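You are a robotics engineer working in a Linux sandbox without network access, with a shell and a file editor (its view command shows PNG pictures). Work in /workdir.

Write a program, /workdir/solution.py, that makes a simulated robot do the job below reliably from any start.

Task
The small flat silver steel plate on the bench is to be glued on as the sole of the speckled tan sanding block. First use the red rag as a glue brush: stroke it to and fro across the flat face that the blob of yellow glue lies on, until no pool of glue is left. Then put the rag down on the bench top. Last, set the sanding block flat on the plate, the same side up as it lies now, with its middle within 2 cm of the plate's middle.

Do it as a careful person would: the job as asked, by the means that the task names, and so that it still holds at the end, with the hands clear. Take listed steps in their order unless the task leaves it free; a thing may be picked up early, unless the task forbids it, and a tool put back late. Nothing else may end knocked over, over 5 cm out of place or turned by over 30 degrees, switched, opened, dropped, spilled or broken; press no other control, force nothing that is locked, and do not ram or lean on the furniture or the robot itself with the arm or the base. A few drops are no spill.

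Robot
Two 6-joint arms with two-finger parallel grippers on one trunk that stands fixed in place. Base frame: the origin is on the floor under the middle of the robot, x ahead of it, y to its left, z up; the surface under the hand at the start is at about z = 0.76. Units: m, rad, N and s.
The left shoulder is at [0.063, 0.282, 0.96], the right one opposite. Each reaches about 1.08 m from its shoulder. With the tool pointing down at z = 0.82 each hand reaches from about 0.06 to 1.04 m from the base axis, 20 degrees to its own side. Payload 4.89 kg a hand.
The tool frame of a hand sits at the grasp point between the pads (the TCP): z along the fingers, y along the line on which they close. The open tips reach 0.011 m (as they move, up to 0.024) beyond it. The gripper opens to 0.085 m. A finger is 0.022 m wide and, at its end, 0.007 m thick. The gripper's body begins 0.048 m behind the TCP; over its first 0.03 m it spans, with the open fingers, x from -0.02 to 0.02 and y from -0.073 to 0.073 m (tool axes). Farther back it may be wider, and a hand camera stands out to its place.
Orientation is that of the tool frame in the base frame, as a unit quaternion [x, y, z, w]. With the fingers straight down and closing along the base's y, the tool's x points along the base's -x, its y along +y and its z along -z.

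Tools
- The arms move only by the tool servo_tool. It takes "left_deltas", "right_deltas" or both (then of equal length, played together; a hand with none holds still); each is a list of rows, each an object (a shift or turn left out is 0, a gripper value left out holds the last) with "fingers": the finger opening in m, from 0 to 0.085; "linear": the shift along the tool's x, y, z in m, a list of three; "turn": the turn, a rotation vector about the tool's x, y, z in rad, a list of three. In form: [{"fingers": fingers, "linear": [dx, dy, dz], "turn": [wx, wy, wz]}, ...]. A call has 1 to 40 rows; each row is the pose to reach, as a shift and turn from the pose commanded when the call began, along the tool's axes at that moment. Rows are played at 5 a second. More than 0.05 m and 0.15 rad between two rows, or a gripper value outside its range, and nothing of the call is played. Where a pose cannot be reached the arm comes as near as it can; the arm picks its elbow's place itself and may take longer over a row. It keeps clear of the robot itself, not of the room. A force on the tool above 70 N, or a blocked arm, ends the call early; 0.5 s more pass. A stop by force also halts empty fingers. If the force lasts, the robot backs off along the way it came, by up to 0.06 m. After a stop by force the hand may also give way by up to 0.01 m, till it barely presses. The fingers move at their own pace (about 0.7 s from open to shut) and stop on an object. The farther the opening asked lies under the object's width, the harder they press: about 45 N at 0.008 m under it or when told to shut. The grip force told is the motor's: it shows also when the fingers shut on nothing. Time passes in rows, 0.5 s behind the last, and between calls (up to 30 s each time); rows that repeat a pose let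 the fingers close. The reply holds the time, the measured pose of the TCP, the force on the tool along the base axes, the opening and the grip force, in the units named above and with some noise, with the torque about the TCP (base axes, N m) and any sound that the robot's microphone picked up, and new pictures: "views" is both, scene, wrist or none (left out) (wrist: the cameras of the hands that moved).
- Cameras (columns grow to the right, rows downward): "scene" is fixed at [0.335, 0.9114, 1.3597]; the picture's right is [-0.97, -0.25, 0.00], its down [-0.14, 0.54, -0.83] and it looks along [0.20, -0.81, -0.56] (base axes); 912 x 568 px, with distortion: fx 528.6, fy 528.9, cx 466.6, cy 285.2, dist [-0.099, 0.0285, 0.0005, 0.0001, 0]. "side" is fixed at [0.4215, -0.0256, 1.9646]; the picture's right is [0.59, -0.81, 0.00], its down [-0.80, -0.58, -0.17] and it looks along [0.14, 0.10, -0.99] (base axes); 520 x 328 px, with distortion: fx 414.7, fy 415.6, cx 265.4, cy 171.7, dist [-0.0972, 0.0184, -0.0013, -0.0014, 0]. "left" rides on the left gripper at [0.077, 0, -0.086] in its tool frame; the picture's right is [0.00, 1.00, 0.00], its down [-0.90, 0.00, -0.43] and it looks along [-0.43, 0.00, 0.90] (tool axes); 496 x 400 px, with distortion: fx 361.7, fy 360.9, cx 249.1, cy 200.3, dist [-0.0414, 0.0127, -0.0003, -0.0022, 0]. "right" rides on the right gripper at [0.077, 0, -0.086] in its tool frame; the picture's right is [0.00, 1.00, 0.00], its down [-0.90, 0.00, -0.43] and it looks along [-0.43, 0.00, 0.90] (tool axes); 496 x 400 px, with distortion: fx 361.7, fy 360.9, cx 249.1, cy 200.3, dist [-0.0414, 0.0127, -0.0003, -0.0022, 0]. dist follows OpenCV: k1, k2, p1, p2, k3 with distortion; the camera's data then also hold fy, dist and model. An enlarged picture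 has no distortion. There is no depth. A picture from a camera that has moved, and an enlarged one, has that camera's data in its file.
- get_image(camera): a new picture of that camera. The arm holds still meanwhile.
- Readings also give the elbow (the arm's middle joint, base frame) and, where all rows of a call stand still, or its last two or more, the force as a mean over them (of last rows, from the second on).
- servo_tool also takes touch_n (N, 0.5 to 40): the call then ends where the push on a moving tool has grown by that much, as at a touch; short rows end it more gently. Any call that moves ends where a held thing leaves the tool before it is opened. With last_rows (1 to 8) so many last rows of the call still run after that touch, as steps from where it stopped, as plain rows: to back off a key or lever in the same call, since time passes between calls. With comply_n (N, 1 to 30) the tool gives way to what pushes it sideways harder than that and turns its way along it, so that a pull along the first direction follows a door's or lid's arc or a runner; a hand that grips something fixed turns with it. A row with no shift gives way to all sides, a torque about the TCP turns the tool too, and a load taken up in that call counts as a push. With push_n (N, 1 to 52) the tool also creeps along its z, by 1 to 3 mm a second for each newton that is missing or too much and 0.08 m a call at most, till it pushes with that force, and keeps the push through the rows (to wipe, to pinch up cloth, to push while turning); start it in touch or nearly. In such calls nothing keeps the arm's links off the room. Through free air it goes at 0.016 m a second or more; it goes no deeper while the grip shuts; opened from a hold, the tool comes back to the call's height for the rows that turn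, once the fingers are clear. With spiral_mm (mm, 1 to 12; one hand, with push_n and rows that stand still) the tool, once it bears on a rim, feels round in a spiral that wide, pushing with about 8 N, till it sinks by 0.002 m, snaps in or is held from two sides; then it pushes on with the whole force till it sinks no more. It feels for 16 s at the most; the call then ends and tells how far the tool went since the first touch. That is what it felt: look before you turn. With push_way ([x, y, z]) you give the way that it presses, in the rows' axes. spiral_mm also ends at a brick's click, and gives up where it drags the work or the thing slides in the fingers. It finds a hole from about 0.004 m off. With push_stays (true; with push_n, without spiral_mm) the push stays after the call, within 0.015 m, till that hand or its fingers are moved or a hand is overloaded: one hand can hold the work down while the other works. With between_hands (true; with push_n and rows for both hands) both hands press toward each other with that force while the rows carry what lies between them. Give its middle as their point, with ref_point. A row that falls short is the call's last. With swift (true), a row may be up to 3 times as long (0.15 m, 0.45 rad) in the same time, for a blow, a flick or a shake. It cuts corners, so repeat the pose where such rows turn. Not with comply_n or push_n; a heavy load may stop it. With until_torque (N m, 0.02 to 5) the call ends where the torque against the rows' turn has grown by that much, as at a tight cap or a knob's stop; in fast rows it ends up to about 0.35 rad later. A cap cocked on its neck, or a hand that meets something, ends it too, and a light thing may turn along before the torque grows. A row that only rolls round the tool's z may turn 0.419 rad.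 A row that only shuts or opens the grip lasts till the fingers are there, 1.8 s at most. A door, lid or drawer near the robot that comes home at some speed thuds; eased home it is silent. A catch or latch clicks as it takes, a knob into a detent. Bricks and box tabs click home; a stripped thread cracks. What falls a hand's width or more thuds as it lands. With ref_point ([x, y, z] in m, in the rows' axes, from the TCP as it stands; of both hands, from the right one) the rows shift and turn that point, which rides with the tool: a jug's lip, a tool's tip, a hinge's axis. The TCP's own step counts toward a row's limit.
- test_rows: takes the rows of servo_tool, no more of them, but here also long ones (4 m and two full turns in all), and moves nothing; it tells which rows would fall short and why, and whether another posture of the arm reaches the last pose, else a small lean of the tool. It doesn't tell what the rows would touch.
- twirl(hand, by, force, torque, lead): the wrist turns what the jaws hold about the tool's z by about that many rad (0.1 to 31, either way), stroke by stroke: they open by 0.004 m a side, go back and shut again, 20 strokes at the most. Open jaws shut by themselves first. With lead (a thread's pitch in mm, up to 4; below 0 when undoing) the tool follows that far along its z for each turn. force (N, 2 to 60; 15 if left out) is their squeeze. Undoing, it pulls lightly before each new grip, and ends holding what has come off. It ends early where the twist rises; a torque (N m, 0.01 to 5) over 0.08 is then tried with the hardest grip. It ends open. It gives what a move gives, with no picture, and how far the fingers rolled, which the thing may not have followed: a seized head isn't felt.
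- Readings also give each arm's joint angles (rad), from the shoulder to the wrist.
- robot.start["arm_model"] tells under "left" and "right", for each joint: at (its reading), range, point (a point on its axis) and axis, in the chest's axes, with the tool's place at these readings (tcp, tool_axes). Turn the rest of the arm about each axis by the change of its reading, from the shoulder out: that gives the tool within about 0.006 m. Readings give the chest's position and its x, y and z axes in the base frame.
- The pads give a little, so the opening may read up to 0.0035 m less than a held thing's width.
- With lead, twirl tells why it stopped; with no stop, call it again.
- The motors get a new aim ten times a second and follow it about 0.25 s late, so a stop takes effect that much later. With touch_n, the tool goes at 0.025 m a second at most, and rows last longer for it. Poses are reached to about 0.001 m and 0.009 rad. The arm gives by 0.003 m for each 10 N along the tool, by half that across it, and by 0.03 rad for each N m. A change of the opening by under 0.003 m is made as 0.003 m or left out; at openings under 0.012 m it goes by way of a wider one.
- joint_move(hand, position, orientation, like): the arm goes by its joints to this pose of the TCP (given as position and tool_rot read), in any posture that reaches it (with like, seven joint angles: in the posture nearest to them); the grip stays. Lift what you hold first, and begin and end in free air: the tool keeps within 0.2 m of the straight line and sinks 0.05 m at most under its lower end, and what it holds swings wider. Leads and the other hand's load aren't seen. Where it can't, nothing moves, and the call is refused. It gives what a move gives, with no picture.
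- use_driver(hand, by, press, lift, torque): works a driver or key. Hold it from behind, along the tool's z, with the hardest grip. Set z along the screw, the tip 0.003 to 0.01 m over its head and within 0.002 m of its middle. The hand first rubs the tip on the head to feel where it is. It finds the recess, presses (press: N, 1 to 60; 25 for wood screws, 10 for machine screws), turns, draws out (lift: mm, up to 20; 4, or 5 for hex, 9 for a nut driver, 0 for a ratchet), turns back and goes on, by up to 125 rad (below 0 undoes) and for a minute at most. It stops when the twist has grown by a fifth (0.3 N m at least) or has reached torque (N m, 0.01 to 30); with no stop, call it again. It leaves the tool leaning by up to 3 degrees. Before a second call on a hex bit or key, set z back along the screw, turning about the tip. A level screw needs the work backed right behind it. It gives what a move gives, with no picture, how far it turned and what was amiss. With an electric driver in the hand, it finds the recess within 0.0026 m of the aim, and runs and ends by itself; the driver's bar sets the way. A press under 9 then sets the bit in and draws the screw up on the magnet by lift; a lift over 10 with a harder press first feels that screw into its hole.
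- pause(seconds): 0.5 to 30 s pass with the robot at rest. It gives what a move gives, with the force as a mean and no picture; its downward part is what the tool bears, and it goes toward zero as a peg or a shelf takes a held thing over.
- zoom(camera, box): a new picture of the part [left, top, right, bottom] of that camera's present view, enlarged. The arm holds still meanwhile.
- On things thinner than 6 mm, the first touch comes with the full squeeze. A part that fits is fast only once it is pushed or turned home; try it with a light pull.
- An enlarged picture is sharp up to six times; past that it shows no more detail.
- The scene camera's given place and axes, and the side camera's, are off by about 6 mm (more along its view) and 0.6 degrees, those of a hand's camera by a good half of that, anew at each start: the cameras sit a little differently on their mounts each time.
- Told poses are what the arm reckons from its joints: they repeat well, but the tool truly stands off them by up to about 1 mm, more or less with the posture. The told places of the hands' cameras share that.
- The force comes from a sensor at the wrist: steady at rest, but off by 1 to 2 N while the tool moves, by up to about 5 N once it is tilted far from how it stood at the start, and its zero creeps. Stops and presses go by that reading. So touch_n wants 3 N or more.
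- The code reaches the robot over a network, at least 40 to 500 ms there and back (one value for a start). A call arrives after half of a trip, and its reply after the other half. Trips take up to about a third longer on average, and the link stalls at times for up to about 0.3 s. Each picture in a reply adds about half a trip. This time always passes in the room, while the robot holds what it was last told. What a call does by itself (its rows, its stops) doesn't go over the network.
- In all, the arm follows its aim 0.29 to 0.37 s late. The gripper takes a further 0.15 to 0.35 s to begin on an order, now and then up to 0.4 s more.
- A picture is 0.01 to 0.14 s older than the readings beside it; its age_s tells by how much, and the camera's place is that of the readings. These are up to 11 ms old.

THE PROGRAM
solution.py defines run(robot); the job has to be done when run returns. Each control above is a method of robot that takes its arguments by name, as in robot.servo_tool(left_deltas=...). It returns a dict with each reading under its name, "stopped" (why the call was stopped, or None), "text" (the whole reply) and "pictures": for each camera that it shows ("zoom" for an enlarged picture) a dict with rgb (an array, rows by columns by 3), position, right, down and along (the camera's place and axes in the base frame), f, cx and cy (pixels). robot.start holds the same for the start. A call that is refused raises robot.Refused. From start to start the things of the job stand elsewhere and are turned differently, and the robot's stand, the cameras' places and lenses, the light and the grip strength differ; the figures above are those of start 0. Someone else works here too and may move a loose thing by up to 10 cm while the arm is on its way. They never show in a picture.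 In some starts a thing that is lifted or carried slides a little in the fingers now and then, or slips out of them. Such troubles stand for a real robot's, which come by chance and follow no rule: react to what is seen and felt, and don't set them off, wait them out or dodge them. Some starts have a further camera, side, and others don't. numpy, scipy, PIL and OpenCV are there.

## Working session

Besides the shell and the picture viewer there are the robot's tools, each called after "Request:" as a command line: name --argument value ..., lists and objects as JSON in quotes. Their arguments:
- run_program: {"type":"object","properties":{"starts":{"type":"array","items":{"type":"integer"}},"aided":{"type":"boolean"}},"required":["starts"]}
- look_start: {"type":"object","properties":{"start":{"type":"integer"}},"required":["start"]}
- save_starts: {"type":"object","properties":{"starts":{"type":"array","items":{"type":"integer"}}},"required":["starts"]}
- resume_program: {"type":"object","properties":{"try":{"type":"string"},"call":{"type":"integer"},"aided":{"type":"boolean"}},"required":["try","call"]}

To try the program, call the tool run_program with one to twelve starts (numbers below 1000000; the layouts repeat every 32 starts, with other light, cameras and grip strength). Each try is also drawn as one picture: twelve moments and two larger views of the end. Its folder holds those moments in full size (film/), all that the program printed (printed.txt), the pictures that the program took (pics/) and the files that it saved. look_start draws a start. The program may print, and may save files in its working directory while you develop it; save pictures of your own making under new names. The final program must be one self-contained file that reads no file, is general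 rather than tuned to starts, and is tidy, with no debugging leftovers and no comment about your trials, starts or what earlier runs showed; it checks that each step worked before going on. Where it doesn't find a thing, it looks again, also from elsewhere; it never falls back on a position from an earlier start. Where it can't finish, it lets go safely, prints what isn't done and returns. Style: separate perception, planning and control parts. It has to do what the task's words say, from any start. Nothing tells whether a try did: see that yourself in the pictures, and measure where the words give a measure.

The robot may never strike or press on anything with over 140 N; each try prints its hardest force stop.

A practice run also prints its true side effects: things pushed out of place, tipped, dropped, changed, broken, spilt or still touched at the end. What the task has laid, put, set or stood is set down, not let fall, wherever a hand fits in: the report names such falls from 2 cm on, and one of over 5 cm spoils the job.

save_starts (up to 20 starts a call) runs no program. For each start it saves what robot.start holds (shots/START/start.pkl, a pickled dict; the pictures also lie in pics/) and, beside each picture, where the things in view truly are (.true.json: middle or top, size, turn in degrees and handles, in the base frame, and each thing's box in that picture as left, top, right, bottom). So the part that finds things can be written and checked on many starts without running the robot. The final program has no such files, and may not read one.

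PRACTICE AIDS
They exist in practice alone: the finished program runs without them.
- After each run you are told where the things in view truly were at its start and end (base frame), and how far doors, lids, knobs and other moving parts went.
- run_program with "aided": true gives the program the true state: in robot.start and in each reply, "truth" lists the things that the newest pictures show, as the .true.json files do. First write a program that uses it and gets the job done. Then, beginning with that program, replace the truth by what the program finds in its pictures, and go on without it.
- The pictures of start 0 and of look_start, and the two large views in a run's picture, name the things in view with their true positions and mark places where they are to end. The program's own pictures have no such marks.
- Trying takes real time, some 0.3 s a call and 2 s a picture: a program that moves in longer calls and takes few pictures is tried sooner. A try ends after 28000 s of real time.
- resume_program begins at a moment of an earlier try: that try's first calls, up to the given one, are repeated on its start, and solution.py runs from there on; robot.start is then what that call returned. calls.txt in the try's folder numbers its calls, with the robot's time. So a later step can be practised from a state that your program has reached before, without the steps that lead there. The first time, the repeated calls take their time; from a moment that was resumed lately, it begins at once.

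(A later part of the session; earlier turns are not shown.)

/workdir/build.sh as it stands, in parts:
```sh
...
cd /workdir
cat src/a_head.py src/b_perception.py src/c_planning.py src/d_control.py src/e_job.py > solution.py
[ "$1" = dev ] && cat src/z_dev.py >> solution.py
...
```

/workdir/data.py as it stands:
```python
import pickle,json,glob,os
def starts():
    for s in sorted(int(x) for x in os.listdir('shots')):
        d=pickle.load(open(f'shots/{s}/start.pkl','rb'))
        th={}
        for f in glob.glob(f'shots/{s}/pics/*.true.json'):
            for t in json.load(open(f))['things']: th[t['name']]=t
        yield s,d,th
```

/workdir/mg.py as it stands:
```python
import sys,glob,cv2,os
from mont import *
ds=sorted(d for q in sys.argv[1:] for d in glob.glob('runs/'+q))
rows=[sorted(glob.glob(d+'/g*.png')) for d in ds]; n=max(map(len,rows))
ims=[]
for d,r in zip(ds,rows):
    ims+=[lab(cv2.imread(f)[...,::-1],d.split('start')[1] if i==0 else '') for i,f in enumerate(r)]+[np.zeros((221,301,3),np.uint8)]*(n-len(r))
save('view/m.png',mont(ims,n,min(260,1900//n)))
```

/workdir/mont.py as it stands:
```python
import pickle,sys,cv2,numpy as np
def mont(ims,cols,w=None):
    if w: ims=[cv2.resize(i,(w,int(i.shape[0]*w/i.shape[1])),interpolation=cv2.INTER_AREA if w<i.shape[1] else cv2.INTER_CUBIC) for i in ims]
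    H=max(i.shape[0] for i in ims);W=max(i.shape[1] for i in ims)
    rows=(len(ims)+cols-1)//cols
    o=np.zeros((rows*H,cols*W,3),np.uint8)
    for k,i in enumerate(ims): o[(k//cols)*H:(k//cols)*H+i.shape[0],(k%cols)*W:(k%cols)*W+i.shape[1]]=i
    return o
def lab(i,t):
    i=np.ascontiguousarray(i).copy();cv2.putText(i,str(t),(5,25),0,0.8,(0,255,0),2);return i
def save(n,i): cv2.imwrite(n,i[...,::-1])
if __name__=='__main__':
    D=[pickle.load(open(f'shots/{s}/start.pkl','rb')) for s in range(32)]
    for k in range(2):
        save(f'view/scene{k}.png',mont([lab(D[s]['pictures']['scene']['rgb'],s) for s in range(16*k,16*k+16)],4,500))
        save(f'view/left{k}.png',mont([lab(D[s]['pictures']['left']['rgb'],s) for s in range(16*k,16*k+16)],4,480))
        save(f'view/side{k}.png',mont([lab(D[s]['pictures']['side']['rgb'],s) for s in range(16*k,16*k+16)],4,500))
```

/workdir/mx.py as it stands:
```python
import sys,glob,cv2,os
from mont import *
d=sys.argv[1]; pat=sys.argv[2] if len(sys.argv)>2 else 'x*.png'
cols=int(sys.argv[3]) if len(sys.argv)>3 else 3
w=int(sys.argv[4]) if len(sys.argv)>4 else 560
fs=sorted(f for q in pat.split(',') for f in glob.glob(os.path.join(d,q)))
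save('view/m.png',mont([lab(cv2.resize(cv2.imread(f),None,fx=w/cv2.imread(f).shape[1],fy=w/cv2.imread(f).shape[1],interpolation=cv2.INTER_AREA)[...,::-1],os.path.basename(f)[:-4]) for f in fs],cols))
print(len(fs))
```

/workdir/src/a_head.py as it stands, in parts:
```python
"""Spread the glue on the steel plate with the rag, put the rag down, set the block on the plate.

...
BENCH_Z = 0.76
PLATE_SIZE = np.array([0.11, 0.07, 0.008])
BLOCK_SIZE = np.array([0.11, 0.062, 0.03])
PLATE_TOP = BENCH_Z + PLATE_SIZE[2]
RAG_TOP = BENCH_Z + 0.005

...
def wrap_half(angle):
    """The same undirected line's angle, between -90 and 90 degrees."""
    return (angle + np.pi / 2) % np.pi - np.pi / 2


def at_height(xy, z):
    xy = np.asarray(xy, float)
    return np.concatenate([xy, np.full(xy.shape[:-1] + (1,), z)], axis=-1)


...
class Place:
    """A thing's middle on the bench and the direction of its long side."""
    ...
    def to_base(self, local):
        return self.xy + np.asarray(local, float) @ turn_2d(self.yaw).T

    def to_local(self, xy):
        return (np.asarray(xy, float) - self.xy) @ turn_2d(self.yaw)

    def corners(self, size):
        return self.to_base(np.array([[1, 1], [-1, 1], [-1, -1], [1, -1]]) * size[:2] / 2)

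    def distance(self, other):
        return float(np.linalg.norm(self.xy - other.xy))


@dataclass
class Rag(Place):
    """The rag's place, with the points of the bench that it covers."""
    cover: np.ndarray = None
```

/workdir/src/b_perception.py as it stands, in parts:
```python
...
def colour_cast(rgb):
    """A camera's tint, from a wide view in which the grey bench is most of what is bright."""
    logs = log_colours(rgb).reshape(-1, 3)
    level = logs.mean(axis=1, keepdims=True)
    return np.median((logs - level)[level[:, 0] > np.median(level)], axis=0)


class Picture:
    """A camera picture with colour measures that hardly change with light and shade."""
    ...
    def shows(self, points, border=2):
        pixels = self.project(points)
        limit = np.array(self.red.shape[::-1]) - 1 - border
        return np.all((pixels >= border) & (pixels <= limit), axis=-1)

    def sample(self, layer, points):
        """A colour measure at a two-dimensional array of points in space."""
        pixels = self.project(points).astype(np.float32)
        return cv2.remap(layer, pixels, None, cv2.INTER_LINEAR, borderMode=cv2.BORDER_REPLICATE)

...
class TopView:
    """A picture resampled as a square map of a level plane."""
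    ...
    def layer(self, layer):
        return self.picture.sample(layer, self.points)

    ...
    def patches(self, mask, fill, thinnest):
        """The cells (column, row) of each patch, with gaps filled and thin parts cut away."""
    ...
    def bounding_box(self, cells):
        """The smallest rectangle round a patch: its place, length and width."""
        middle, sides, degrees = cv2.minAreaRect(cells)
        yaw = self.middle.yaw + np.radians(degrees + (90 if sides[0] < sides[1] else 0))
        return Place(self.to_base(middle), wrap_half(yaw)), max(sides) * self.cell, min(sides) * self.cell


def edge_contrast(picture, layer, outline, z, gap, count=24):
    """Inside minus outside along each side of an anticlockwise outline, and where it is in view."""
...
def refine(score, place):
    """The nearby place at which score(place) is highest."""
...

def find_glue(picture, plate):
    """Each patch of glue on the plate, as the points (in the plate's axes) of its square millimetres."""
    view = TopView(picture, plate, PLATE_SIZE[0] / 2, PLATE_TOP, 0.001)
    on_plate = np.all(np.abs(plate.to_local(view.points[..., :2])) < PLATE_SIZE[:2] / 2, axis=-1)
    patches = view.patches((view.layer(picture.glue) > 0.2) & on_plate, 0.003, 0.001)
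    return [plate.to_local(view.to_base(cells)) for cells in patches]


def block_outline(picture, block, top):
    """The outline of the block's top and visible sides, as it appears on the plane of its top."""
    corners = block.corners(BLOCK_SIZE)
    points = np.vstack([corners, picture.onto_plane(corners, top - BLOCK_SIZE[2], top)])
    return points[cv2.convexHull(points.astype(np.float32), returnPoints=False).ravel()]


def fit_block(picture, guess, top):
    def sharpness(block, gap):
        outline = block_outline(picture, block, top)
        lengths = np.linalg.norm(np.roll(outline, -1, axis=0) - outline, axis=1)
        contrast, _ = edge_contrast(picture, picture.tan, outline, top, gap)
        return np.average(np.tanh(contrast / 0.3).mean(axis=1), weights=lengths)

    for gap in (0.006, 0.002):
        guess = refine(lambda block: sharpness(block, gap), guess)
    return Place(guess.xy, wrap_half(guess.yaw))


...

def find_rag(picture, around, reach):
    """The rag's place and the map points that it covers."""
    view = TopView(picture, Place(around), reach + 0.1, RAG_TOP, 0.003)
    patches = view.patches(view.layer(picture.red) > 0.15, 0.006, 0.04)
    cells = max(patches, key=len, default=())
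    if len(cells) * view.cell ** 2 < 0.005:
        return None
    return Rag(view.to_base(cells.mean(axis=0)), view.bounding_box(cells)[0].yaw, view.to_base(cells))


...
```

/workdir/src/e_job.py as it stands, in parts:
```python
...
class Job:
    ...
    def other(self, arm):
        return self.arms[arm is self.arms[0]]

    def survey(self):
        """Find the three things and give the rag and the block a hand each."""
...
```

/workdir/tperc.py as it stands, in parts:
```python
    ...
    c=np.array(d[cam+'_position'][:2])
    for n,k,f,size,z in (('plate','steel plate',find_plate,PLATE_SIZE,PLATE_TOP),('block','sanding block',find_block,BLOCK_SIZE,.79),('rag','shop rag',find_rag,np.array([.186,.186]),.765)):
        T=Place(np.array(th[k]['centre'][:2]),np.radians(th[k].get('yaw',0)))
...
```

View /workdir/start0/pics/000_scene.png

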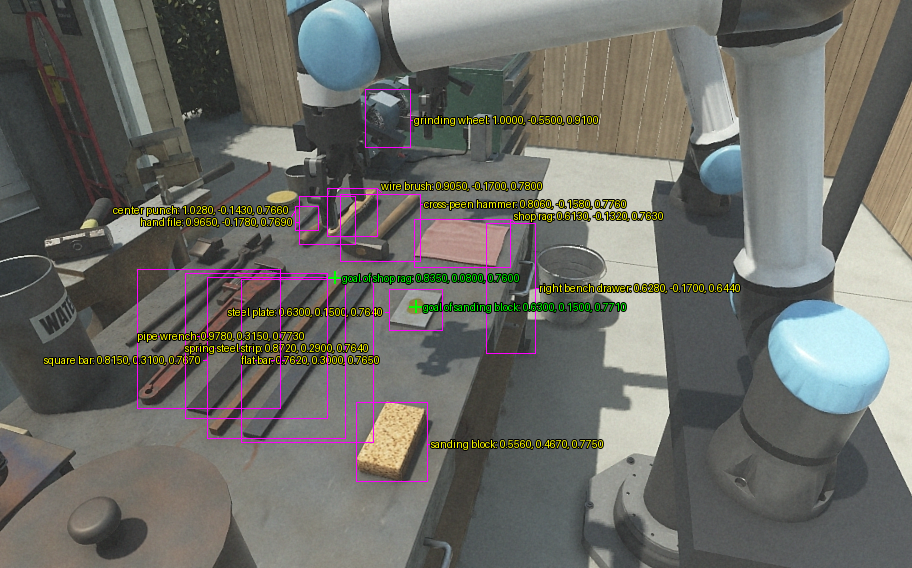

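```bash
cd /workdir && python3 mg.py '009*' && ls runs/009_start3 | head -80 && cat runs/009_start3/log.txt | cut -c1-200 | head -120
```

```text
c002.pkl
c002_look_down_on_survey.png
c004.pkl
c004_look_down_on_survey.png
c007.pkl
c007_pick_up_rag_spread_glue.png
c009.pkl
c009_pick_up_rag_spread_glue.png
c015.pkl
c015_watch_inspect_plate.png
c016.pkl
c016_inspect_plate_spread_glue.png
c023.pkl
c023_inspect_plate_spread_glue.png
c030.pkl
c030_inspect_plate_spread_glue.png
c038.pkl
c038_inspect_plate_spread_glue.png
c045.pkl
c045_look_down_on_search.png
c047.pkl
c047_watch_set_block.png
c048.pkl
c048_set_block_.png
c051.pkl
c051_pick_up_block_set_block.png
c053.pkl
c053_pick_up_block_set_block.png
c059.pkl
c059_inspect_plate_put_block_on_plate.png
c061.pkl
c061_put_block_on_plate_set_block.png
c062.pkl
c062_put_block_on_plate_set_block.png
c065.pkl
c065_put_block_on_plate_set_block.png
c068.pkl
c068_put_block_on_plate_set_block.png
c069.pkl
c069_block_is_on_plate_set_block.png
calls.txt
film
film.png
g01.png
g02.png
g03.png
g04.png
g05.png
log.txt
pics
printed.txt
solution.py
1 t=2.2 left move<travel<look_down_on<survey p=[0.5297, 0.4004, 1.1503] F=[0.5, -0.3, 0.3] op=0.0852 g=0.1  
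2 get_image left look<look_down_on<survey
   plate Place(xy=array([0.5923, 0.1906]), yaw=np.float64(0.6933907609647632)) like 0.84 glue [(1296, [-0.0, -1.0])]
3 t=5.5 right move<travel<look_down_on<survey p=[0.5302, -0.0997, 1.1499] F=[1.3, -0.3, 0.1] op=0.0852 g=0.1  
4 get_image right look<look_down_on<survey
5 t=7.4 right move<rise<pick_up_rag<spread_glue p=[0.5303, -0.0997, 1.1498] F=[1.2, -0.2, -0.2] op=0.0852 g=0.0  
6 t=9.7 right move<travel<pick_up_rag<spread_glue p=[0.5167, -0.0809, 1.0004] F=[0.7, 0.0, 0.5] op=0.0852 g=0.0  
7 get_image right look<pick_up_rag<spread_glue
8 t=12.9 right move<travel<pick_up_rag<spread_glue p=[0.5669, -0.0806, 0.8247] F=[0.7, -0.3, -0.1] op=0.0604 g=0.1  
9 get_image right look<pick_up_rag<spread_glue
10 t=16.9 right touch_down<pick_up_rag<spread_glue p=[0.5676, -0.0802, 0.7824] F=[0.4, -0.8, 2.4] op=0.0604 g=0.0 stopped in row 14 (right hand): TOUCH's li 
11 t=23.9 right grip<pick_up_rag<spread_glue p=[0.5674, -0.08, 0.7875] F=[-0.1, 1.1, 7.6] op=0.008 g=17.5  
12 t=26.6 right move<rise<pick_up_rag<spread_glue p=[0.5664, -0.0801, 0.9067] F=[1.1, -0.2, -0.6] op=0.0076 g=16.9  
13 t=30.5 right move<travel<carry_rag<spread_glue p=[0.593, 0.0297, 0.9093] F=[0.5, -0.6, -0.3] op=0.0044 g=37.5  
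14 t=33.0 left move<travel<watch<inspect_plate p=[0.542, 0.4602, 1.05] F=[0.1, -0.2, 1.1] op=0.0852 g=0.1  
15 get_image left look<watch<inspect_plate<spread_glue
16 zoom left watch<inspect_plate<spread_glue
   plate Place(xy=array([0.5924, 0.1895]), yaw=np.float64(0.6940845355091252)) like 0.87 glue [(1318, [-0.0, -1.0])]
17 t=37.0 right move<travel<stroke<spread_glue p=[0.5624, 0.1641, 0.91] F=[1.1, -1.2, -0.3] op=0.0044 g=37.5  
18 t=40.1 right move<stroke<spread_glue p=[0.5633, 0.1635, 0.8224] F=[0.5, -0.2, -0.2] op=0.0044 g=38.2  
19 t=42.2 right touch_down<stroke<spread_glue p=[0.5636, 0.1636, 0.8069] F=[1.3, 0.1, 1.8] op=0.0044 g=37.8 stopped in row 6 (right hand): TOUCH's lin 
20 t=47.1 right rub<stroke<spread_glue p=[0.5859, 0.184, 0.8047] F=[0.0, -1.3, 4.0] op=0.0044 g=38.1  
21 t=49.8 right move<rise<stroke<spread_glue p=[0.5862, 0.1837, 0.9081] F=[0.9, -0.3, -0.5] op=0.0044 g=37.8  
22 t=52.5 right move<travel<carry_rag<spread_glue p=[0.5924, 0.0288, 0.9097] F=[0.6, -0.5, -0.3] op=0.0044 g=37.5  
23 zoom left watch<inspect_plate<spread_glue
   plate Place(xy=array([0.5924, 0.1896]), yaw=np.float64(0.6959235358103517)) like 0.99 glue [(823, [12.0, 2.0])]
24 t=56.8 right move<travel<stroke<spread_glue p=[0.6246, 0.2201, 0.9108] F=[0.9, -0.4, -0.3] op=0.0044 g=38.2  
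25 t=59.9 right move<stroke<spread_glue p=[0.6251, 0.2199, 0.8221] F=[0.5, 0.4, 0.4] op=0.0044 g=37.3  
26 t=62.0 right touch_down<stroke<spread_glue p=[0.626, 0.2209, 0.8076] F=[0.8, -0.2, 2.7] op=0.0044 g=37.6 stopped in row 6 (right hand): TOUCH's lin 
27 t=67.2 right rub<stroke<spread_glue p=[0.5899, 0.1866, 0.8069] F=[1.4, 0.7, 3.6] op=0.0044 g=37.5  
28 t=69.9 right move<rise<stroke<spread_glue p=[0.5893, 0.1867, 0.9086] F=[0.7, 0.3, -0.9] op=0.0044 g=37.3  
29 t=72.6 right move<travel<carry_rag<spread_glue p=[0.5933, 0.029, 0.9112] F=[0.7, 0.4, -0.8] op=0.0044 g=37.4  
30 zoom left watch<inspect_plate<spread_glue
   plate Place(xy=array([0.5925, 0.1895]), yaw=np.float64(0.6937985798683233)) like 0.94 glue []
31 t=76.2 right move<travel<stroke<spread_glue p=[0.5617, 0.1639, 0.9097] F=[0.6, -0.3, -0.3] op=0.0044 g=37.4  
32 t=79.2 right move<stroke<spread_glue p=[0.5617, 0.1641, 0.8218] F=[0.7, -0.1, 0.1] op=0.0044 g=37.9  
33 t=81.4 right touch_down<stroke<spread_glue p=[0.5619, 0.1641, 0.8062] F=[0.4, -0.6, 1.9] op=0.0044 g=38.5 stopped in row 7 (right hand): TOUCH's lin 
34 t=90.3 right rub<stroke<spread_glue p=[0.5956, 0.1949, 0.8046] F=[1.2, 0.9, 3.8] op=0.0044 g=38.2  
35 t=98.4 right rub<stroke<spread_glue p=[0.5919, 0.1888, 0.8043] F=[-0.9, -1.3, 4.3] op=0.0044 g=37.9  
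36 t=101.1 right move<rise<stroke<spread_glue p=[0.5914, 0.1883, 0.9082] F=[0.2, -0.6, -1.0] op=0.0044 g=37.4  
37 t=104.0 right move<travel<carry_rag<spread_glue p=[0.5926, 0.0283, 0.9103] F=[0.3, 0.3, -0.8] op=0.0044 g=37.6  
38 zoom left watch<inspect_plate<spread_glue
   plate Place(xy=array([0.5925, 0.1896]), yaw=np.float64(0.6965011504027392)) like 1.0 glue []
39 t=107.9 right move<travel<carry_rag<put_rag_down p=[0.5667, -0.0799, 0.9099] F=[0.4, 0.3, -0.4] op=0.0044 g=37.7  
40 t=111.0 right move<put_rag_down p=[0.5671, -0.0801, 0.8191] F=[0.4, 0.2, 0.4] op=0.0044 g=38.0  
41 t=113.4 right touch_down<put_rag_down p=[0.5676, -0.0798, 0.7989] F=[0.7, -0.5, 1.4] op=0.0044 g=37.7 stopped in row 8 (right hand): TOUCH's lin 
42 t=115.7 right release<put_rag_down p=[0.5667, -0.0799, 0.7989] F=[0.3, -0.5, -0.1] op=0.0504 g=0.2  
43 t=118.6 right move<rise<put_rag_down p=[0.5667, -0.0803, 0.9093] F=[0.0, -0.7, -0.4] op=0.0852 g=0.1  
44 t=122.0 right move<travel<look_down_on<search p=[0.4859, -0.08, 1.1501] F=[1.1, -0.3, -0.5] op=0.0852 g=0.0  
45 get_image right look<look_down_on<search<put_rag_down
46 t=125.0 right move<travel<watch<set_block p=[0.5421, -0.0806, 1.0506] F=[-0.1, -0.2, 2.3] op=0.0852 g=0.1  
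47 get_image right look<watch<set_block
48 zoom right watch<set_block
49 t=127.3 left move<rise<pick_up_block<set_block p=[0.542, 0.4601, 1.0501] F=[-0.4, -0.9, 0.9] op=0.0852 g=0.1  
50 t=132.4 left move<travel<pick_up_block<set_block p=[0.4641, 0.4411, 0.9102] F=[0.0, -0.3, 0.5] op=0.0852 g=0.1  
51 get_image left look<pick_up_block<set_block
52 t=134.6 left move<travel<pick_up_block<set_block p=[0.4717, 0.4418, 0.8346] F=[-0.6, 0.0, 0.1] op=0.0852 g=0.0  
53 get_image left look<pick_up_block<set_block
54 t=136.7 left move<pick_up_block<set_block p=[0.472, 0.4418, 0.8155] F=[0.1, -0.2, -0.1] op=0.0852 g=0.0  
55 t=138.8 left touch_down<pick_up_block<set_block p=[0.4725, 0.4418, 0.7903] F=[-0.3, 0.1, 0.3] op=0.0852 g=0.1  
56 t=141.5 left grip<pick_up_block<set_block p=[0.4724, 0.4416, 0.7896] F=[-0.8, -0.5, 1.4] op=0.062 g=38.0  
57 t=143.4 left move<rise<pick_up_block<set_block p=[0.4723, 0.4416, 0.8163] F=[-0.3, -0.4, -0.5] op=0.062 g=37.7  
58 t=146.5 left move<put_block_on_plate<set_block p=[0.536, 0.3065, 0.8158] F=[-0.5, -0.1, -0.5] op=0.062 g=37.3  
59 zoom right watch<inspect_plate<put_block_on_plate<set_block
60 t=150.4 left move<put_block_on_plate<set_block p=[0.6038, 0.1937, 0.8165] F=[-0.5, -0.5, -0.4] op=0.062 g=37.7  
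61 get_image left look<put_block_on_plate<set_block
62 zoom right watch<put_block_on_plate<set_block
63 t=152.9 left move<put_block_on_plate<set_block p=[0.5935, 0.189, 0.8109] F=[0.3, -0.4, -0.4] op=0.062 g=37.6  
64 t=155.3 left touch_down<put_block_on_plate<set_block p=[0.5934, 0.1889, 0.7977] F=[-0.2, 0.2, 0.7] op=0.062 g=37.8 stopped in row 8 (left hand): TOUCH's line 
65 zoom right watch<put_block_on_plate<set_block
66 t=158.1 left release<put_block_on_plate<set_block p=[0.5933, 0.1889, 0.7977] F=[-0.1, 0.1, 0.3] op=0.0852 g=0.1  
67 t=160.8 left move<rise<put_block_on_plate<set_block p=[0.5931, 0.1891, 0.9097] F=[-0.5, -0.4, 0.2] op=0.0852 g=0.1  
68 get_image left look<put_block_on_plate<set_block
69 zoom right watch<block_is_on_plate<set_block
```

View /workdir/view/m.png

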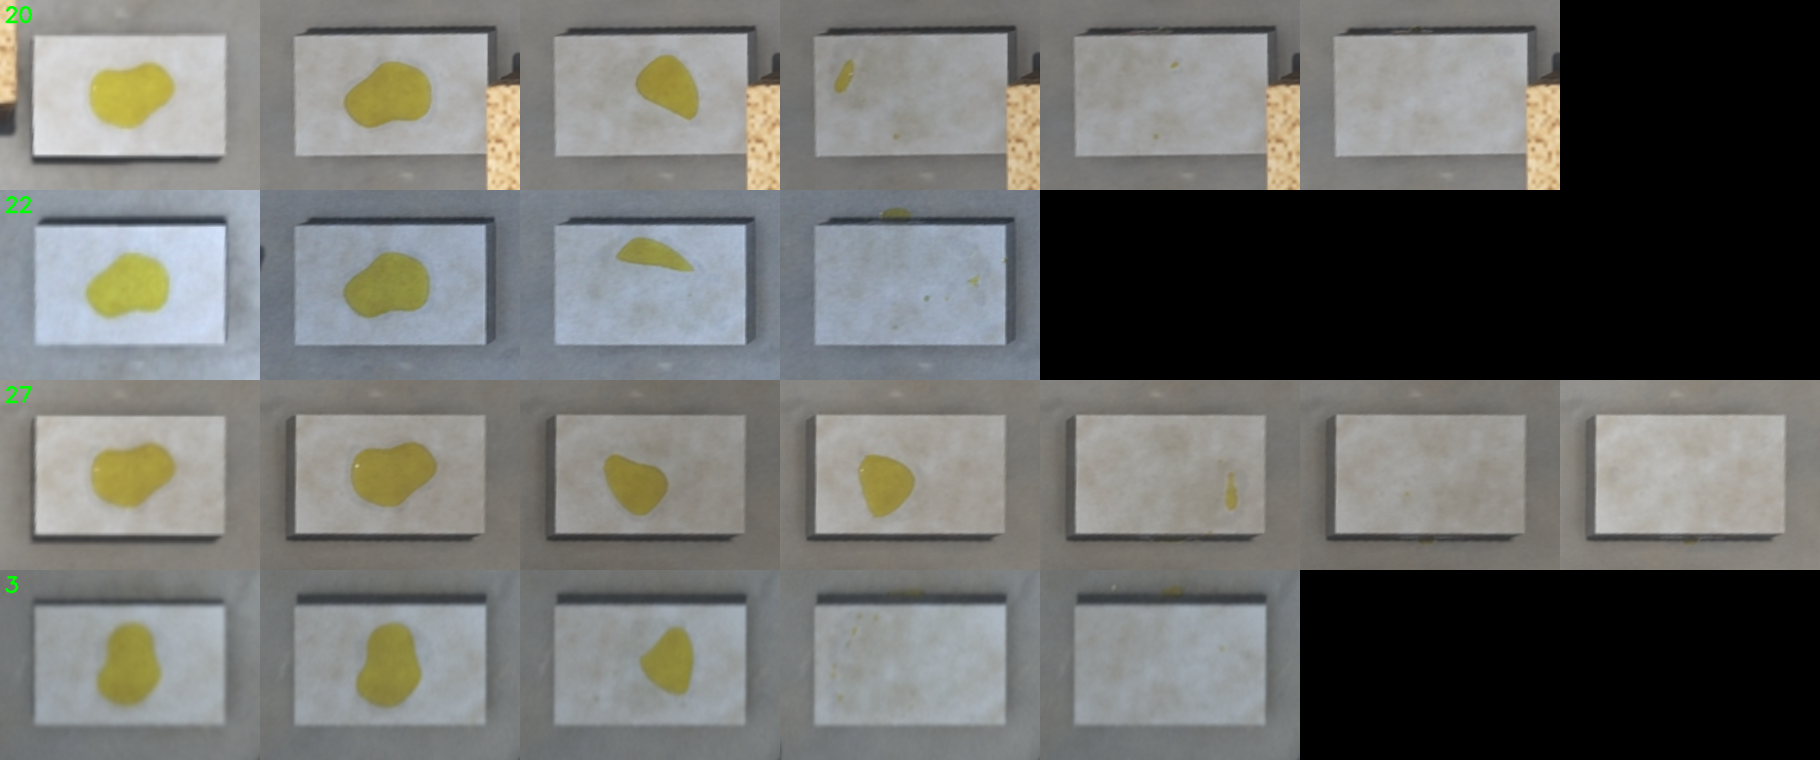

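```bash
cd /workdir && python3 -c "
import pickle
for s in (0,5,117):
    d=pickle.load(open(f'shots/{s}/start.pkl','rb'))
    m=d['arm_model']['left']
    print(type(m), list(m.keys()) if isinstance(m,dict) else len(m))
    js=m['joints'] if isinstance(m,dict) and 'joints' in m else m
    print(js if s==0 else '', d['chest position'], d['left_position'])
"; cat devlib.py | head -60; nproc; python3 mx.py runs/009_start3 'c059*.png,c061*.png,c062*.png,c069*.png' 4 470
```

```text
<class 'dict'> ['at', 'range', 'point', 'axis', 'slides', 'tcp', 'tool_axes']
{'at': [-0.01955, 0.30421, 0.0, 1.47829, 1.78163, 1.57027, -0.01955], 'range': [[-2.96706, 2.96706], [-1.65806, 1.95477], [0.0, 0.0], [0.03491, 2.86234], [-1.15192, 4.76475], [-2.96706, 2.96706], [-3.05433, 3.05433]], 'point': [[0.06, 0.42, 0.0], [0.0627, 0.282, 0.0], [0.0627, 0.282, 0.0], [0.1874, 0.4155, 0.4055], [0.5706, 0.423, 0.3231], [0.5731, 0.296, 0.3231], [0.673, 0.2979, 0.223]], 'axis': [[0.0, 0.0, -1.0], [-0.0196, 0.9998, 0.0], [0.0, 0.0, 0.0], [-0.0196, 0.9998, 0.0], [0.0196, -0.9998, 0.0], [0.9998, 0.0196, -0.0009], [0.0009, 0.0005, 1.0]], 'slides': [False, False, False, False, False, False, False], 'tcp': [0.6729, 0.2979, 0.081], 'tool_axes': [[-1.0, -0.0001, 0.0009], [-0.0001, 1.0, -0.0005], [-0.0009, -0.0005, -1.0]]} [0.0002, 0.0, 0.9601] [0.6729, 0.2976, 1.041]
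<class 'dict'> ['at', 'range', 'point', 'axis', 'slides', 'tcp', 'tool_axes']
 [0.0001, -0.0, 0.9599] [0.552, 0.4427, 1.0632]
<class 'dict'> ['at', 'range', 'point', 'axis', 'slides', 'tcp', 'tool_axes']
 [-0.0, -0.0001, 0.9599] [0.6431, 0.3309, 0.9917]
import numpy as np, cv2
from scipy.spatial.transform import Rotation as Rot
np.set_printoptions(precision=4, suppress=True)
DOWN=np.diag([-1.,1.,-1.])
def down(yaw=0.,): return Rot.from_euler('z',yaw).as_matrix()@DOWN
def project(p,X):
    X=np.atleast_2d(X)-p['position']
    x,y,z=X@p['right'],X@p['down'],X@p['along']
    x,y=x/z,y/z
    k1,k2,p1,p2,k3=p.get('dist',np.zeros(5)) if p.get('dist') is not None else np.zeros(5)
    r=x*x+y*y;g=1+k1*r+k2*r*r+k3*r**3
    return np.c_[p['cx']+p['f']*(x*g+2*p1*x*y+p2*(r+2*x*x)),p['cy']+p.get('fy',p['f'])*(y*g+p1*(r+2*y*y)+2*p2*x*y)]
class Rb:
    def __init__(s,robot): s.r=robot; s.last=robot.start; s.n=0
    def pos(s,h): return np.array(s.last[h+'_position'])
    def rot(s,h): return Rot.from_quat(s.last[h+'_tool_rot']).as_matrix()
    def rep(s,h,tag=''):
        l=s.last
        print(f"[{tag}] t={l['t']:.1f} {h} p={s.pos(h)} F={l[h+'_force']} T={l[h+'_wrist_torque']} op={l[h+'_opening']} g={l[h+'_grasp_force']} stop={l['stopped']}")
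        ex=[x for x in l['text'].split('\n') if not x.startswith(('left_','right_','chest','t:','stopped in','left joints allow','right joints allow'))]
        if ex: print('    ',ex)
    def rows(s,h,pts,step=0.04,R=None,fingers=None,hold=0):
        p0,R0=s.pos(h),s.rot(h)
        pts=[p0]+[np.array(p,float) for p in pts]
        rv=Rot.from_matrix(R0.T@(R0 if R is None else R)).as_rotvec()
        P=[]
        for a,b in zip(pts,pts[1:]):
            n=max(1,int(np.ceil(np.linalg.norm(b-a)/step)))
            if len(pts)==2: n=max(n,int(np.ceil(np.linalg.norm(rv)/0.14)))
            P+=[a+(b-a)*(i+1)/n for i in range(n)]
        rows=[]
        for i,p in enumerate(P):
            r={'linear':(R0.T@(p-p0)).tolist(),'turn':(rv*(i+1)/len(P)).tolist()}
            if fingers is not None: r['fingers']=fingers
            rows.append(r)
        return rows+[rows[-1]]*hold
    def go(s,h,p,R=None,fingers=None,step=0.04,hold=0,tag='go',**k):
        pts=p if np.ndim(p)==2 else [p]
        s.last=s.r.servo_tool(**{h+'_deltas':s.rows(h,pts,step,R,fingers,hold)},**k); s.rep(h,tag); return s.last
    def raw(s,h,rows,tag='raw',**k):
        s.last=s.r.servo_tool(**{h+'_deltas':rows},**k); s.rep(h,tag); return s.last
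    def zoom(s,cam,X,rad,name):
        p=s.r.start['pictures'][cam] if cam in s.r.start.get('pictures',{}) else CAMS[cam]
        u=project(p,X)[0]; r=rad*p['f']/np.linalg.norm(X-p['position'])
        H,W=p['rgb'].shape[:2]
        box=[int(max(0,u[0]-r*1.3)),int(max(0,u[1]-r)),int(min(W,u[0]+r*1.3)),int(min(H,u[1]+r))]
        o=s.r.zoom(camera=cam,box=box); s.save(name,o['pictures']['zoom']); return o
    def pic(s,cam,name):
        o=s.r.get_image(camera=cam); s.save(name,o['pictures'][cam]); return o
    def save(s,name,p):
        cv2.imwrite(f'x{s.n:02d}_{name}.png',p['rgb'][...,::-1]); s.n+=1
def truth(o):
    t=o['truth']
    if isinstance(t,dict): t=t['things']
    return {x['name']:x for x in t}
CAMS={}
def init(robot):
    b=Rb(robot)
    if 'scene' not in robot.start.get('pictures',{}):
        o=robot.get_image(camera='scene'); CAMS['scene']=o['pictures']['scene']
2
4
```

View /workdir/view/m.png

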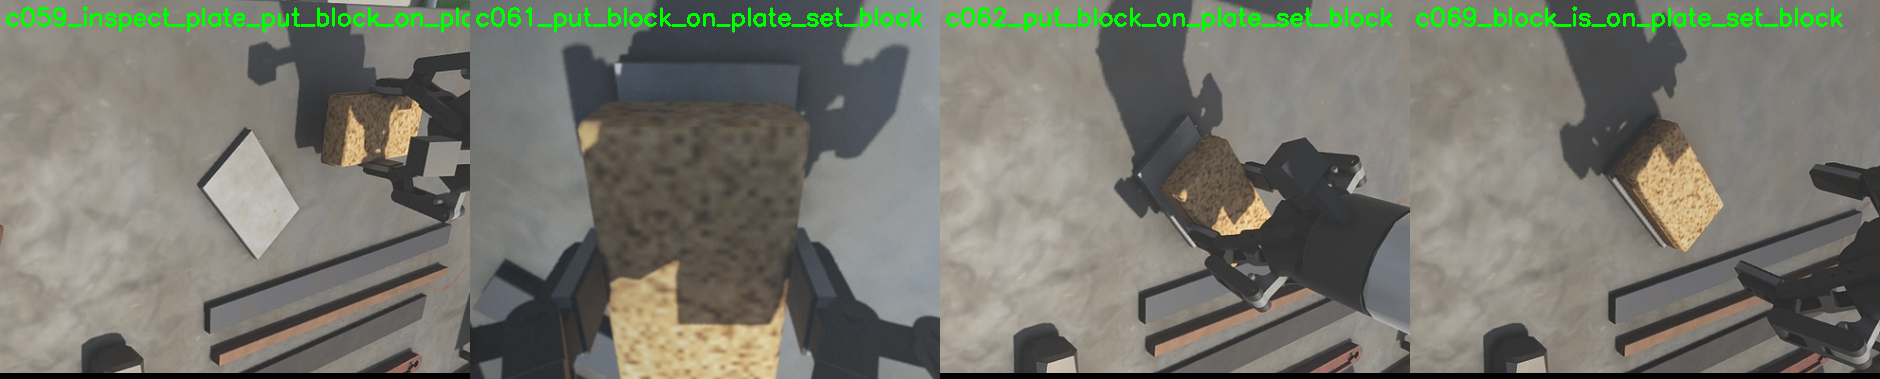

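```bash
cd /workdir && cp -r src src_v1 && python3 - <<'EOF'
p='src/b_perception.py'
s=open(p).read()
s=s.replace('''def find_glue(picture, plate):''','''def find_plate_end(picture, plate):
    """The plate's place from its rear end alone, which shows beyond a block held over it."""
    def sharpness(place, gap):
        strip = Place(place.to_base([0.006 - PLATE_SIZE[0] / 2, 0]), place.yaw)
        outline = strip.corners(np.array([0.012, PLATE_SIZE[1]]))
        contrast, _ = edge_contrast(picture, picture.white, outline, PLATE_TOP, gap)
        return np.tanh(contrast[:3] / 0.15).mean(axis=1)

    guesses = [Place(plate.to_base([along, across]), plate.yaw)
               for along in np.linspace(-0.009, 0.009, 7) for across in np.linspace(-0.009, 0.009, 7)]
    guess = max(guesses, key=lambda place: sharpness(place, 0.002).mean())
    fit = refine(lambda place: sharpness(place, 0.001).mean(), guess)
    sides = sharpness(fit, 0.0015)
    straight = abs(fit.yaw - plate.yaw) < 0.06
    return fit if straight and sides.mean() > 0.6 and sides.min() > 0.3 else None


def find_glue(picture, plate):''')
s=s.replace('''def find_rag(picture, around, reach):''','''def find_held_block(picture, hand, top):
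    """The block's place in the fingers, which fix all but its slide along their width."""
    steps = np.arange(0.015, 0.084, 0.001)
    lines = [[[-step, across] for step in steps] for across in np.linspace(-0.02, 0.02, 9)]
    points = at_height(hand.to_base(lines), top - BLOCK_SIZE[2])
    tan = np.median(picture.sample(picture.tan, points), axis=0)
    end = steps[np.cumsum(np.sign(tan - 0.2)).argmax()]
    return Place(hand.to_base([BLOCK_SIZE[0] / 2 - end, 0]), hand.yaw)


def find_rag(picture, around, reach):''')
open(p,'w').write(s)
EOF
cat > t_hover.py <<'EOF'
import sys,glob,pickle,cv2,numpy as np,re
src=open('src/a_head.py').read()+open('src/b_perception.py').read()
exec(src)
np.set_printoptions(precision=4,suppress=True)
from scipy.spatial.transform import Rotation as R
def load(f,cast=None):
    d=pickle.load(open(re.sub(r'(c\d\d\d).*','\\1.pkl',f),'rb')); c=dict(d['cam']); c['rgb']=cv2.imread(f)[...,::-1]
    return d,c
if __name__=='__main__':
  for run in sorted(glob.glob('runs/009*')):
    fs=sorted(glob.glob(run+'/c*put_block_on_plate_set_block.png'))
    if not fs: continue
    _,c0=load(sorted(glob.glob(run+'/c*survey.png'))[0]); cast=colour_cast(c0['rgb'])
    d,c=load(fs[0]); prev=pickle.load(open(re.sub(r'(c\d\d\d).*','\\1.pkl',fs[0]),'rb'))
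    print(run,fs[0],d['kw'],list(d['read'])[:3])
    ax=np.array(c['right']); yaw=np.arctan2(-ax[0],ax[1]); 
    Rm=np.column_stack([-np.array([np.cos(yaw),np.sin(yaw),0]),ax,[0,0,-1]])
    tcp=c['position']-Rm@[0.077,0,-0.086]
    pic=Picture(c,cast)
    t=d['truth']; t=t['things'] if isinstance(t,dict) else t
    T={x['name']:x for x in t}
    print(' tcp',tcp,yaw,{k:(v.get('middle'),v.get('turn')) for k,v in T.items() if k in('steel plate','sanding block')})
    print(' held',find_held_block(pic,Place(tcp[:2],yaw),tcp[2]))
    if 'steel plate' in T:
        pl=Place(np.array(T['steel plate']['middle'][:2]),yaw)
        print(' end',find_plate_end(pic,pl))
EOF
python3 t_hover.py
```

```text
runs/009_start20 runs/009_start20/c068_put_block_on_plate_set_block.png {'camera': 'left'} []
 tcp [0.6281 0.2403 0.8163] 1.5685963303442196 {'sanding block': (None, None), 'steel plate': (None, None)}
 held Place(xy=array([0.6281, 0.2423]), yaw=np.float64(1.5685963303442196))Traceback (most recent call last):
  File "/workdir/t_hover.py", line 25, in <module>
    pl=Place(np.array(T['steel plate']['middle'][:2]),yaw)
                      ~~~~~~~~~~~~~~~~^^^^^^^^^^
KeyError: 'middle'
```

```bash
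cd /workdir && python3 - <<'EOF'
import pickle
d=pickle.load(open('runs/009_start20/c068.pkl','rb'))
t=d['truth']; t=t['things'] if isinstance(t,dict) else t
for x in t:
    if x['name'] in('steel plate','sanding block','oil can'): print(x)
import json,glob
for f in glob.glob('shots/0/pics/*side*.true.json')[:1]:
    j=json.load(open(f)); j=j['things'] if isinstance(j,dict) else j
    print([x for x in j if 'can' in x['name']])
EOF
```

```text
{'name': 'sanding block', 'centre': [0.629, 0.241, 0.801], 'size': [0.11, 0.062, 0.03], 'yaw': -90.0, 'tilt': 0, 'foot_top_z': [0.786, 0.816]}
{'name': 'steel plate', 'centre': [0.63, 0.25, 0.764], 'size': [0.11, 0.07, 0.008], 'yaw': -90.0, 'tilt': 0, 'foot_top_z': [0.76, 0.768]}
[]
```

```bash
cd /workdir && sed -i "s/'middle'/'centre'/g; s/v.get('turn')/v.get('yaw')/" t_hover.py && python3 t_hover.py
```

```text
runs/009_start20 runs/009_start20/c068_put_block_on_plate_set_block.png {'camera': 'left'} []
 tcp [0.6281 0.2403 0.8163] 1.5685963303442196 {'sanding block': ([0.629, 0.241, 0.801], -90.0), 'steel plate': ([0.63, 0.25, 0.764], -90.0)}
 held Place(xy=array([0.6281, 0.2423]), yaw=np.float64(1.5685963303442196))
 end None
runs/009_start27 runs/009_start27/c075_put_block_on_plate_set_block.png {'camera': 'left'} []
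 tcp [0.6273 0.1469 0.8171] -1.568896329081225 {'sanding block': ([0.628, 0.14, 0.802], -90.0), 'steel plate': ([0.63, 0.15, 0.764], -90.0)}
 held Place(xy=array([0.6274, 0.1409]), yaw=np.float64(-1.568896329081225))
 end Place(xy=array([0.6305, 0.1521]), yaw=np.float64(-1.5568812843578925))
runs/009_start3 runs/009_start3/c061_put_block_on_plate_set_block.png {'camera': 'left'} []
 tcp [0.6041 0.1944 0.817 ] 0.7017930361125344 {'sanding block': ([0.607, 0.196, 0.802], -140.0), 'steel plate': ([0.598, 0.192, 0.764], -140.0)}
 held Place(xy=array([0.6339, 0.2196]), yaw=np.float64(0.7017930361125344))
 end Place(xy=array([0.5965, 0.1877]), yaw=np.float64(0.6871879475527717))
```

```bash
cd /workdir && cat > t2.py <<'EOF'
from t_hover import *
for run in sorted(glob.glob('runs/009*')):
    fs=sorted(glob.glob(run+'/c*put_block_on_plate_set_block.png'))
    if not fs: continue
    _,c0=load(sorted(glob.glob(run+'/c*survey.png'))[0]); cast=colour_cast(c0['rgb'])
    d,c=load(fs[0])
    ax=np.array(c['right']); yaw=np.arctan2(-ax[0],ax[1]); 
    Rm=np.column_stack([-np.array([np.cos(yaw),np.sin(yaw),0]),ax,[0,0,-1]])
    tcp=c['position']-Rm@[0.077,0,-0.086]
    pic=Picture(c,cast); hand=Place(tcp[:2],yaw)
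    steps = np.arange(0.015, 0.084, 0.002)
    lines = [[[-step, across] for step in steps] for across in np.linspace(-0.02, 0.02, 9)]
    points = at_height(hand.to_base(lines), tcp[2] - BLOCK_SIZE[2])
    print(np.median(pic.sample(pic.tan, points), axis=0).round(2))
EOF
python3 t2.py; python3 mx.py runs '009_start20/c068*.png,009_start27/c075*.png,009_start3/c061*.png' 3 496
```

```text
[ 0.36  0.36  0.38  0.38  0.37  0.35  0.39  0.38  0.4   0.37  0.36  0.36
  0.36  0.4   0.41  0.46  0.5   0.3   0.24  0.23 -0.05 -0.12 -0.13 -0.13
 -0.13 -0.12 -0.    0.01  0.01  0.    0.01  0.01  0.01  0.01  0.02]
[ 0.44  0.45  0.4   0.41  0.45  0.46  0.48  0.48  0.46  0.48  0.46  0.47
  0.48  0.45  0.48  0.45  0.41  0.31 -0.04 -0.   -0.01 -0.03 -0.02 -0.02
 -0.03  0.02  0.02  0.01  0.    0.01 -0.   -0.01 -0.02 -0.02 -0.02]
[ 0.21  0.19  0.19  0.19  0.18  0.19  0.19  0.18  0.2   0.2   0.19  0.19
  0.18  0.16  0.18  0.22  0.22  0.18  0.18  0.17 -0.12 -0.2  -0.22 -0.23
 -0.22 -0.22 -0.16 -0.18 -0.19 -0.19 -0.19 -0.19 -0.18 -0.19 -0.18]
3
```

View /workdir/view/m.png

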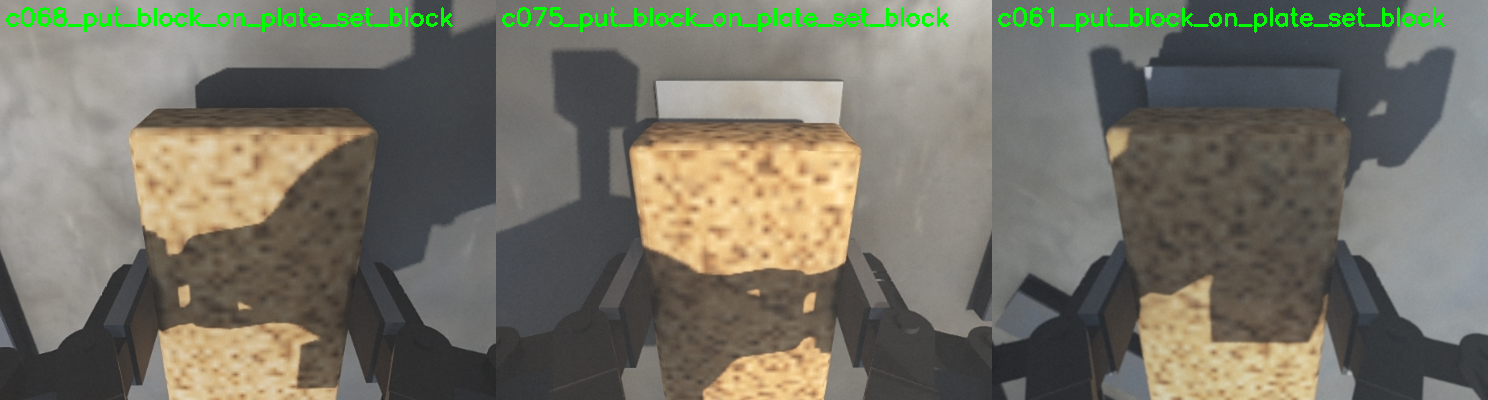

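```bash
cd /workdir && python3 - <<'EOF'
p='src/b_perception.py'
s=open(p).read()
s=s.replace("np.sign(tan - 0.2)","np.sign(tan - 0.1)")
a=s.index('def fit_block'); b=s.index('def find_held_block')
s=s[:a]+'''def block_sharpness(picture, block, top, gap):
    outline = block_outline(picture, block, top)
    lengths = np.linalg.norm(np.roll(outline, -1, axis=0) - outline, axis=1)
    contrast, _ = edge_contrast(picture, picture.tan, outline, top, gap)
    return np.average(np.tanh(contrast / 0.3).mean(axis=1), weights=lengths)


def find_block(picture, around, reach, top=BLOCK_TOP):
    """The block's place; it is sought at two levels of tan, since shade takes its colour away."""
    view = TopView(picture, Place(around), reach + 0.07, top, 0.002)
    tan = view.layer(picture.tan) * (view.layer(picture.glue) < 0.3)
    found = []
    for cells in view.patches(tan > 0.16, 0.006, 0.036) + view.patches(tan > 0.08, 0.006, 0.036):
        block, length, width = view.bounding_box(cells)
        if not (0.095 < length < 0.145 and 0.05 < width < 0.095):
            continue
        for gap in (0.006, 0.002):
            block = refine(lambda place: block_sharpness(picture, place, top, gap), block)
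        sharpness = block_sharpness(picture, block, top, 0.003)
        if sharpness > 0.45 and picture.shows(at_height(block.corners(BLOCK_SIZE), top)).all():
            found.append((sharpness - block.distance(Place(around)), block))
    return max(found, key=lambda entry: entry[0], default=(0, None))[1]


'''+s[b:]
open(p,'w').write(s)
p='src/a_head.py'
s=open(p).read()
s=s.replace("RAG_TOP =","BLOCK_TOP = BENCH_Z + BLOCK_SIZE[2]\nRAG_TOP =")
s=s.replace('''def at_height(''','''def half_turn_nearest(yaw, wanted):
    """Of the directions along the line yaw, the one nearest to wanted."""
    return wanted + wrap_half(yaw - wanted)


def at_height(''')
s=s.replace('''        return float(np.linalg.norm(self.xy - other.xy))
''','''        return float(np.linalg.norm(self.xy - other.xy))

    def matches(self, other, distance, angle=0.1):
        return self.distance(other) < distance and abs(wrap_half(self.yaw - other.yaw)) < angle

    def covers(self, xy, size, margin=0.0):
        return np.all(np.abs(self.to_local(xy)) < size[:2] / 2 + margin, axis=-1)
''')
open(p,'w').write(s)
p='src/b_perception.py'
s=open(p).read()
s=s.replace("np.all(np.abs(plate.to_local(view.points[..., :2])) < PLATE_SIZE[:2] / 2, axis=-1)","plate.covers(view.points[..., :2], PLATE_SIZE)")
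open(p,'w').write(s)
EOF
python3 t_hover.py; cat tperc.py
```

```text
runs/009_start20 runs/009_start20/c068_put_block_on_plate_set_block.png {'camera': 'left'} []
 tcp [0.6281 0.2403 0.8163] 1.5685963303442196 {'sanding block': ([0.629, 0.241, 0.801], -90.0), 'steel plate': ([0.63, 0.25, 0.764], -90.0)}
 held Place(xy=array([0.6281, 0.2413]), yaw=np.float64(1.5685963303442196))
 end None
runs/009_start27 runs/009_start27/c075_put_block_on_plate_set_block.png {'camera': 'left'} []
 tcp [0.6273 0.1469 0.8171] -1.568896329081225 {'sanding block': ([0.628, 0.14, 0.802], -90.0), 'steel plate': ([0.63, 0.15, 0.764], -90.0)}
 held Place(xy=array([0.6274, 0.1409]), yaw=np.float64(-1.568896329081225))
 end Place(xy=array([0.6305, 0.1521]), yaw=np.float64(-1.5568812843578925))
runs/009_start3 runs/009_start3/c061_put_block_on_plate_set_block.png {'camera': 'left'} []
 tcp [0.6041 0.1944 0.817 ] 0.7017930361125344 {'sanding block': ([0.607, 0.196, 0.802], -140.0), 'steel plate': ([0.598, 0.192, 0.764], -140.0)}
 held Place(xy=array([0.6056, 0.1957]), yaw=np.float64(0.7017930361125344))
 end Place(xy=array([0.5965, 0.1877]), yaw=np.float64(0.6871879475527717))
import time
exec(open('src/a_head.py').read()+open('src/b_perception.py').read())
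from data import *
E={'plate':[],'block':[],'rag':[]};tt=0
for s,d,th in starts():
  for cam in ('left','right'):
    p=Picture(d['pictures'][cam],colour_cast(d['pictures'][cam]['rgb']))
    c=np.array(d[cam+'_position'][:2])
    for n,k,f,size,z in (('plate','steel plate',find_plate,PLATE_SIZE,PLATE_TOP),('block','sanding block',find_block,BLOCK_SIZE,.79),('rag','shop rag',find_rag,np.array([.186,.186]),.765)):
        T=Place(np.array(th[k]['centre'][:2]),np.radians(th[k].get('yaw',0)))
        vis=p.shows(at_height(T.corners(size),z)).all() and p.project(at_height(T.corners(size),z))[:,1].max()<260
        t=time.time(); r=f(p,c,0.35); tt=max(tt,time.time()-t)
        if r is None:
            if vis: print(s,cam,n,'MISSED',plate_likeness(p,T) if n=='plate' else '')
        else:
            e=r.xy-T.xy; ye=np.degrees(wrap_half(r.yaw-T.yaw))
            if n=='rag' and not vis:
                if r.distance(T)>0.12: print(s,cam,'false rag',r.xy)
                continue
            if r.distance(T)>0.012 or (abs(ye)>2.5 and n!='rag'): print(s,cam,n,'ERR',e.round(4),round(ye,1),vis,plate_likeness(p,r) if n=='plate' else '')
            else: E[n].append([*e*1000,ye,plate_likeness(p,r) if n=='plate' else 0, sum(map(len,find_glue(p,r))) if n=='plate' else 0])
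for n,e in E.items():
    e=np.array(e);print(n,len(e),'mean',e.mean(0).round(2),'sd',e.std(0).round(2),'min',e.min(0).round(2),'max',e.max(0).round(2))
print(tt)
```

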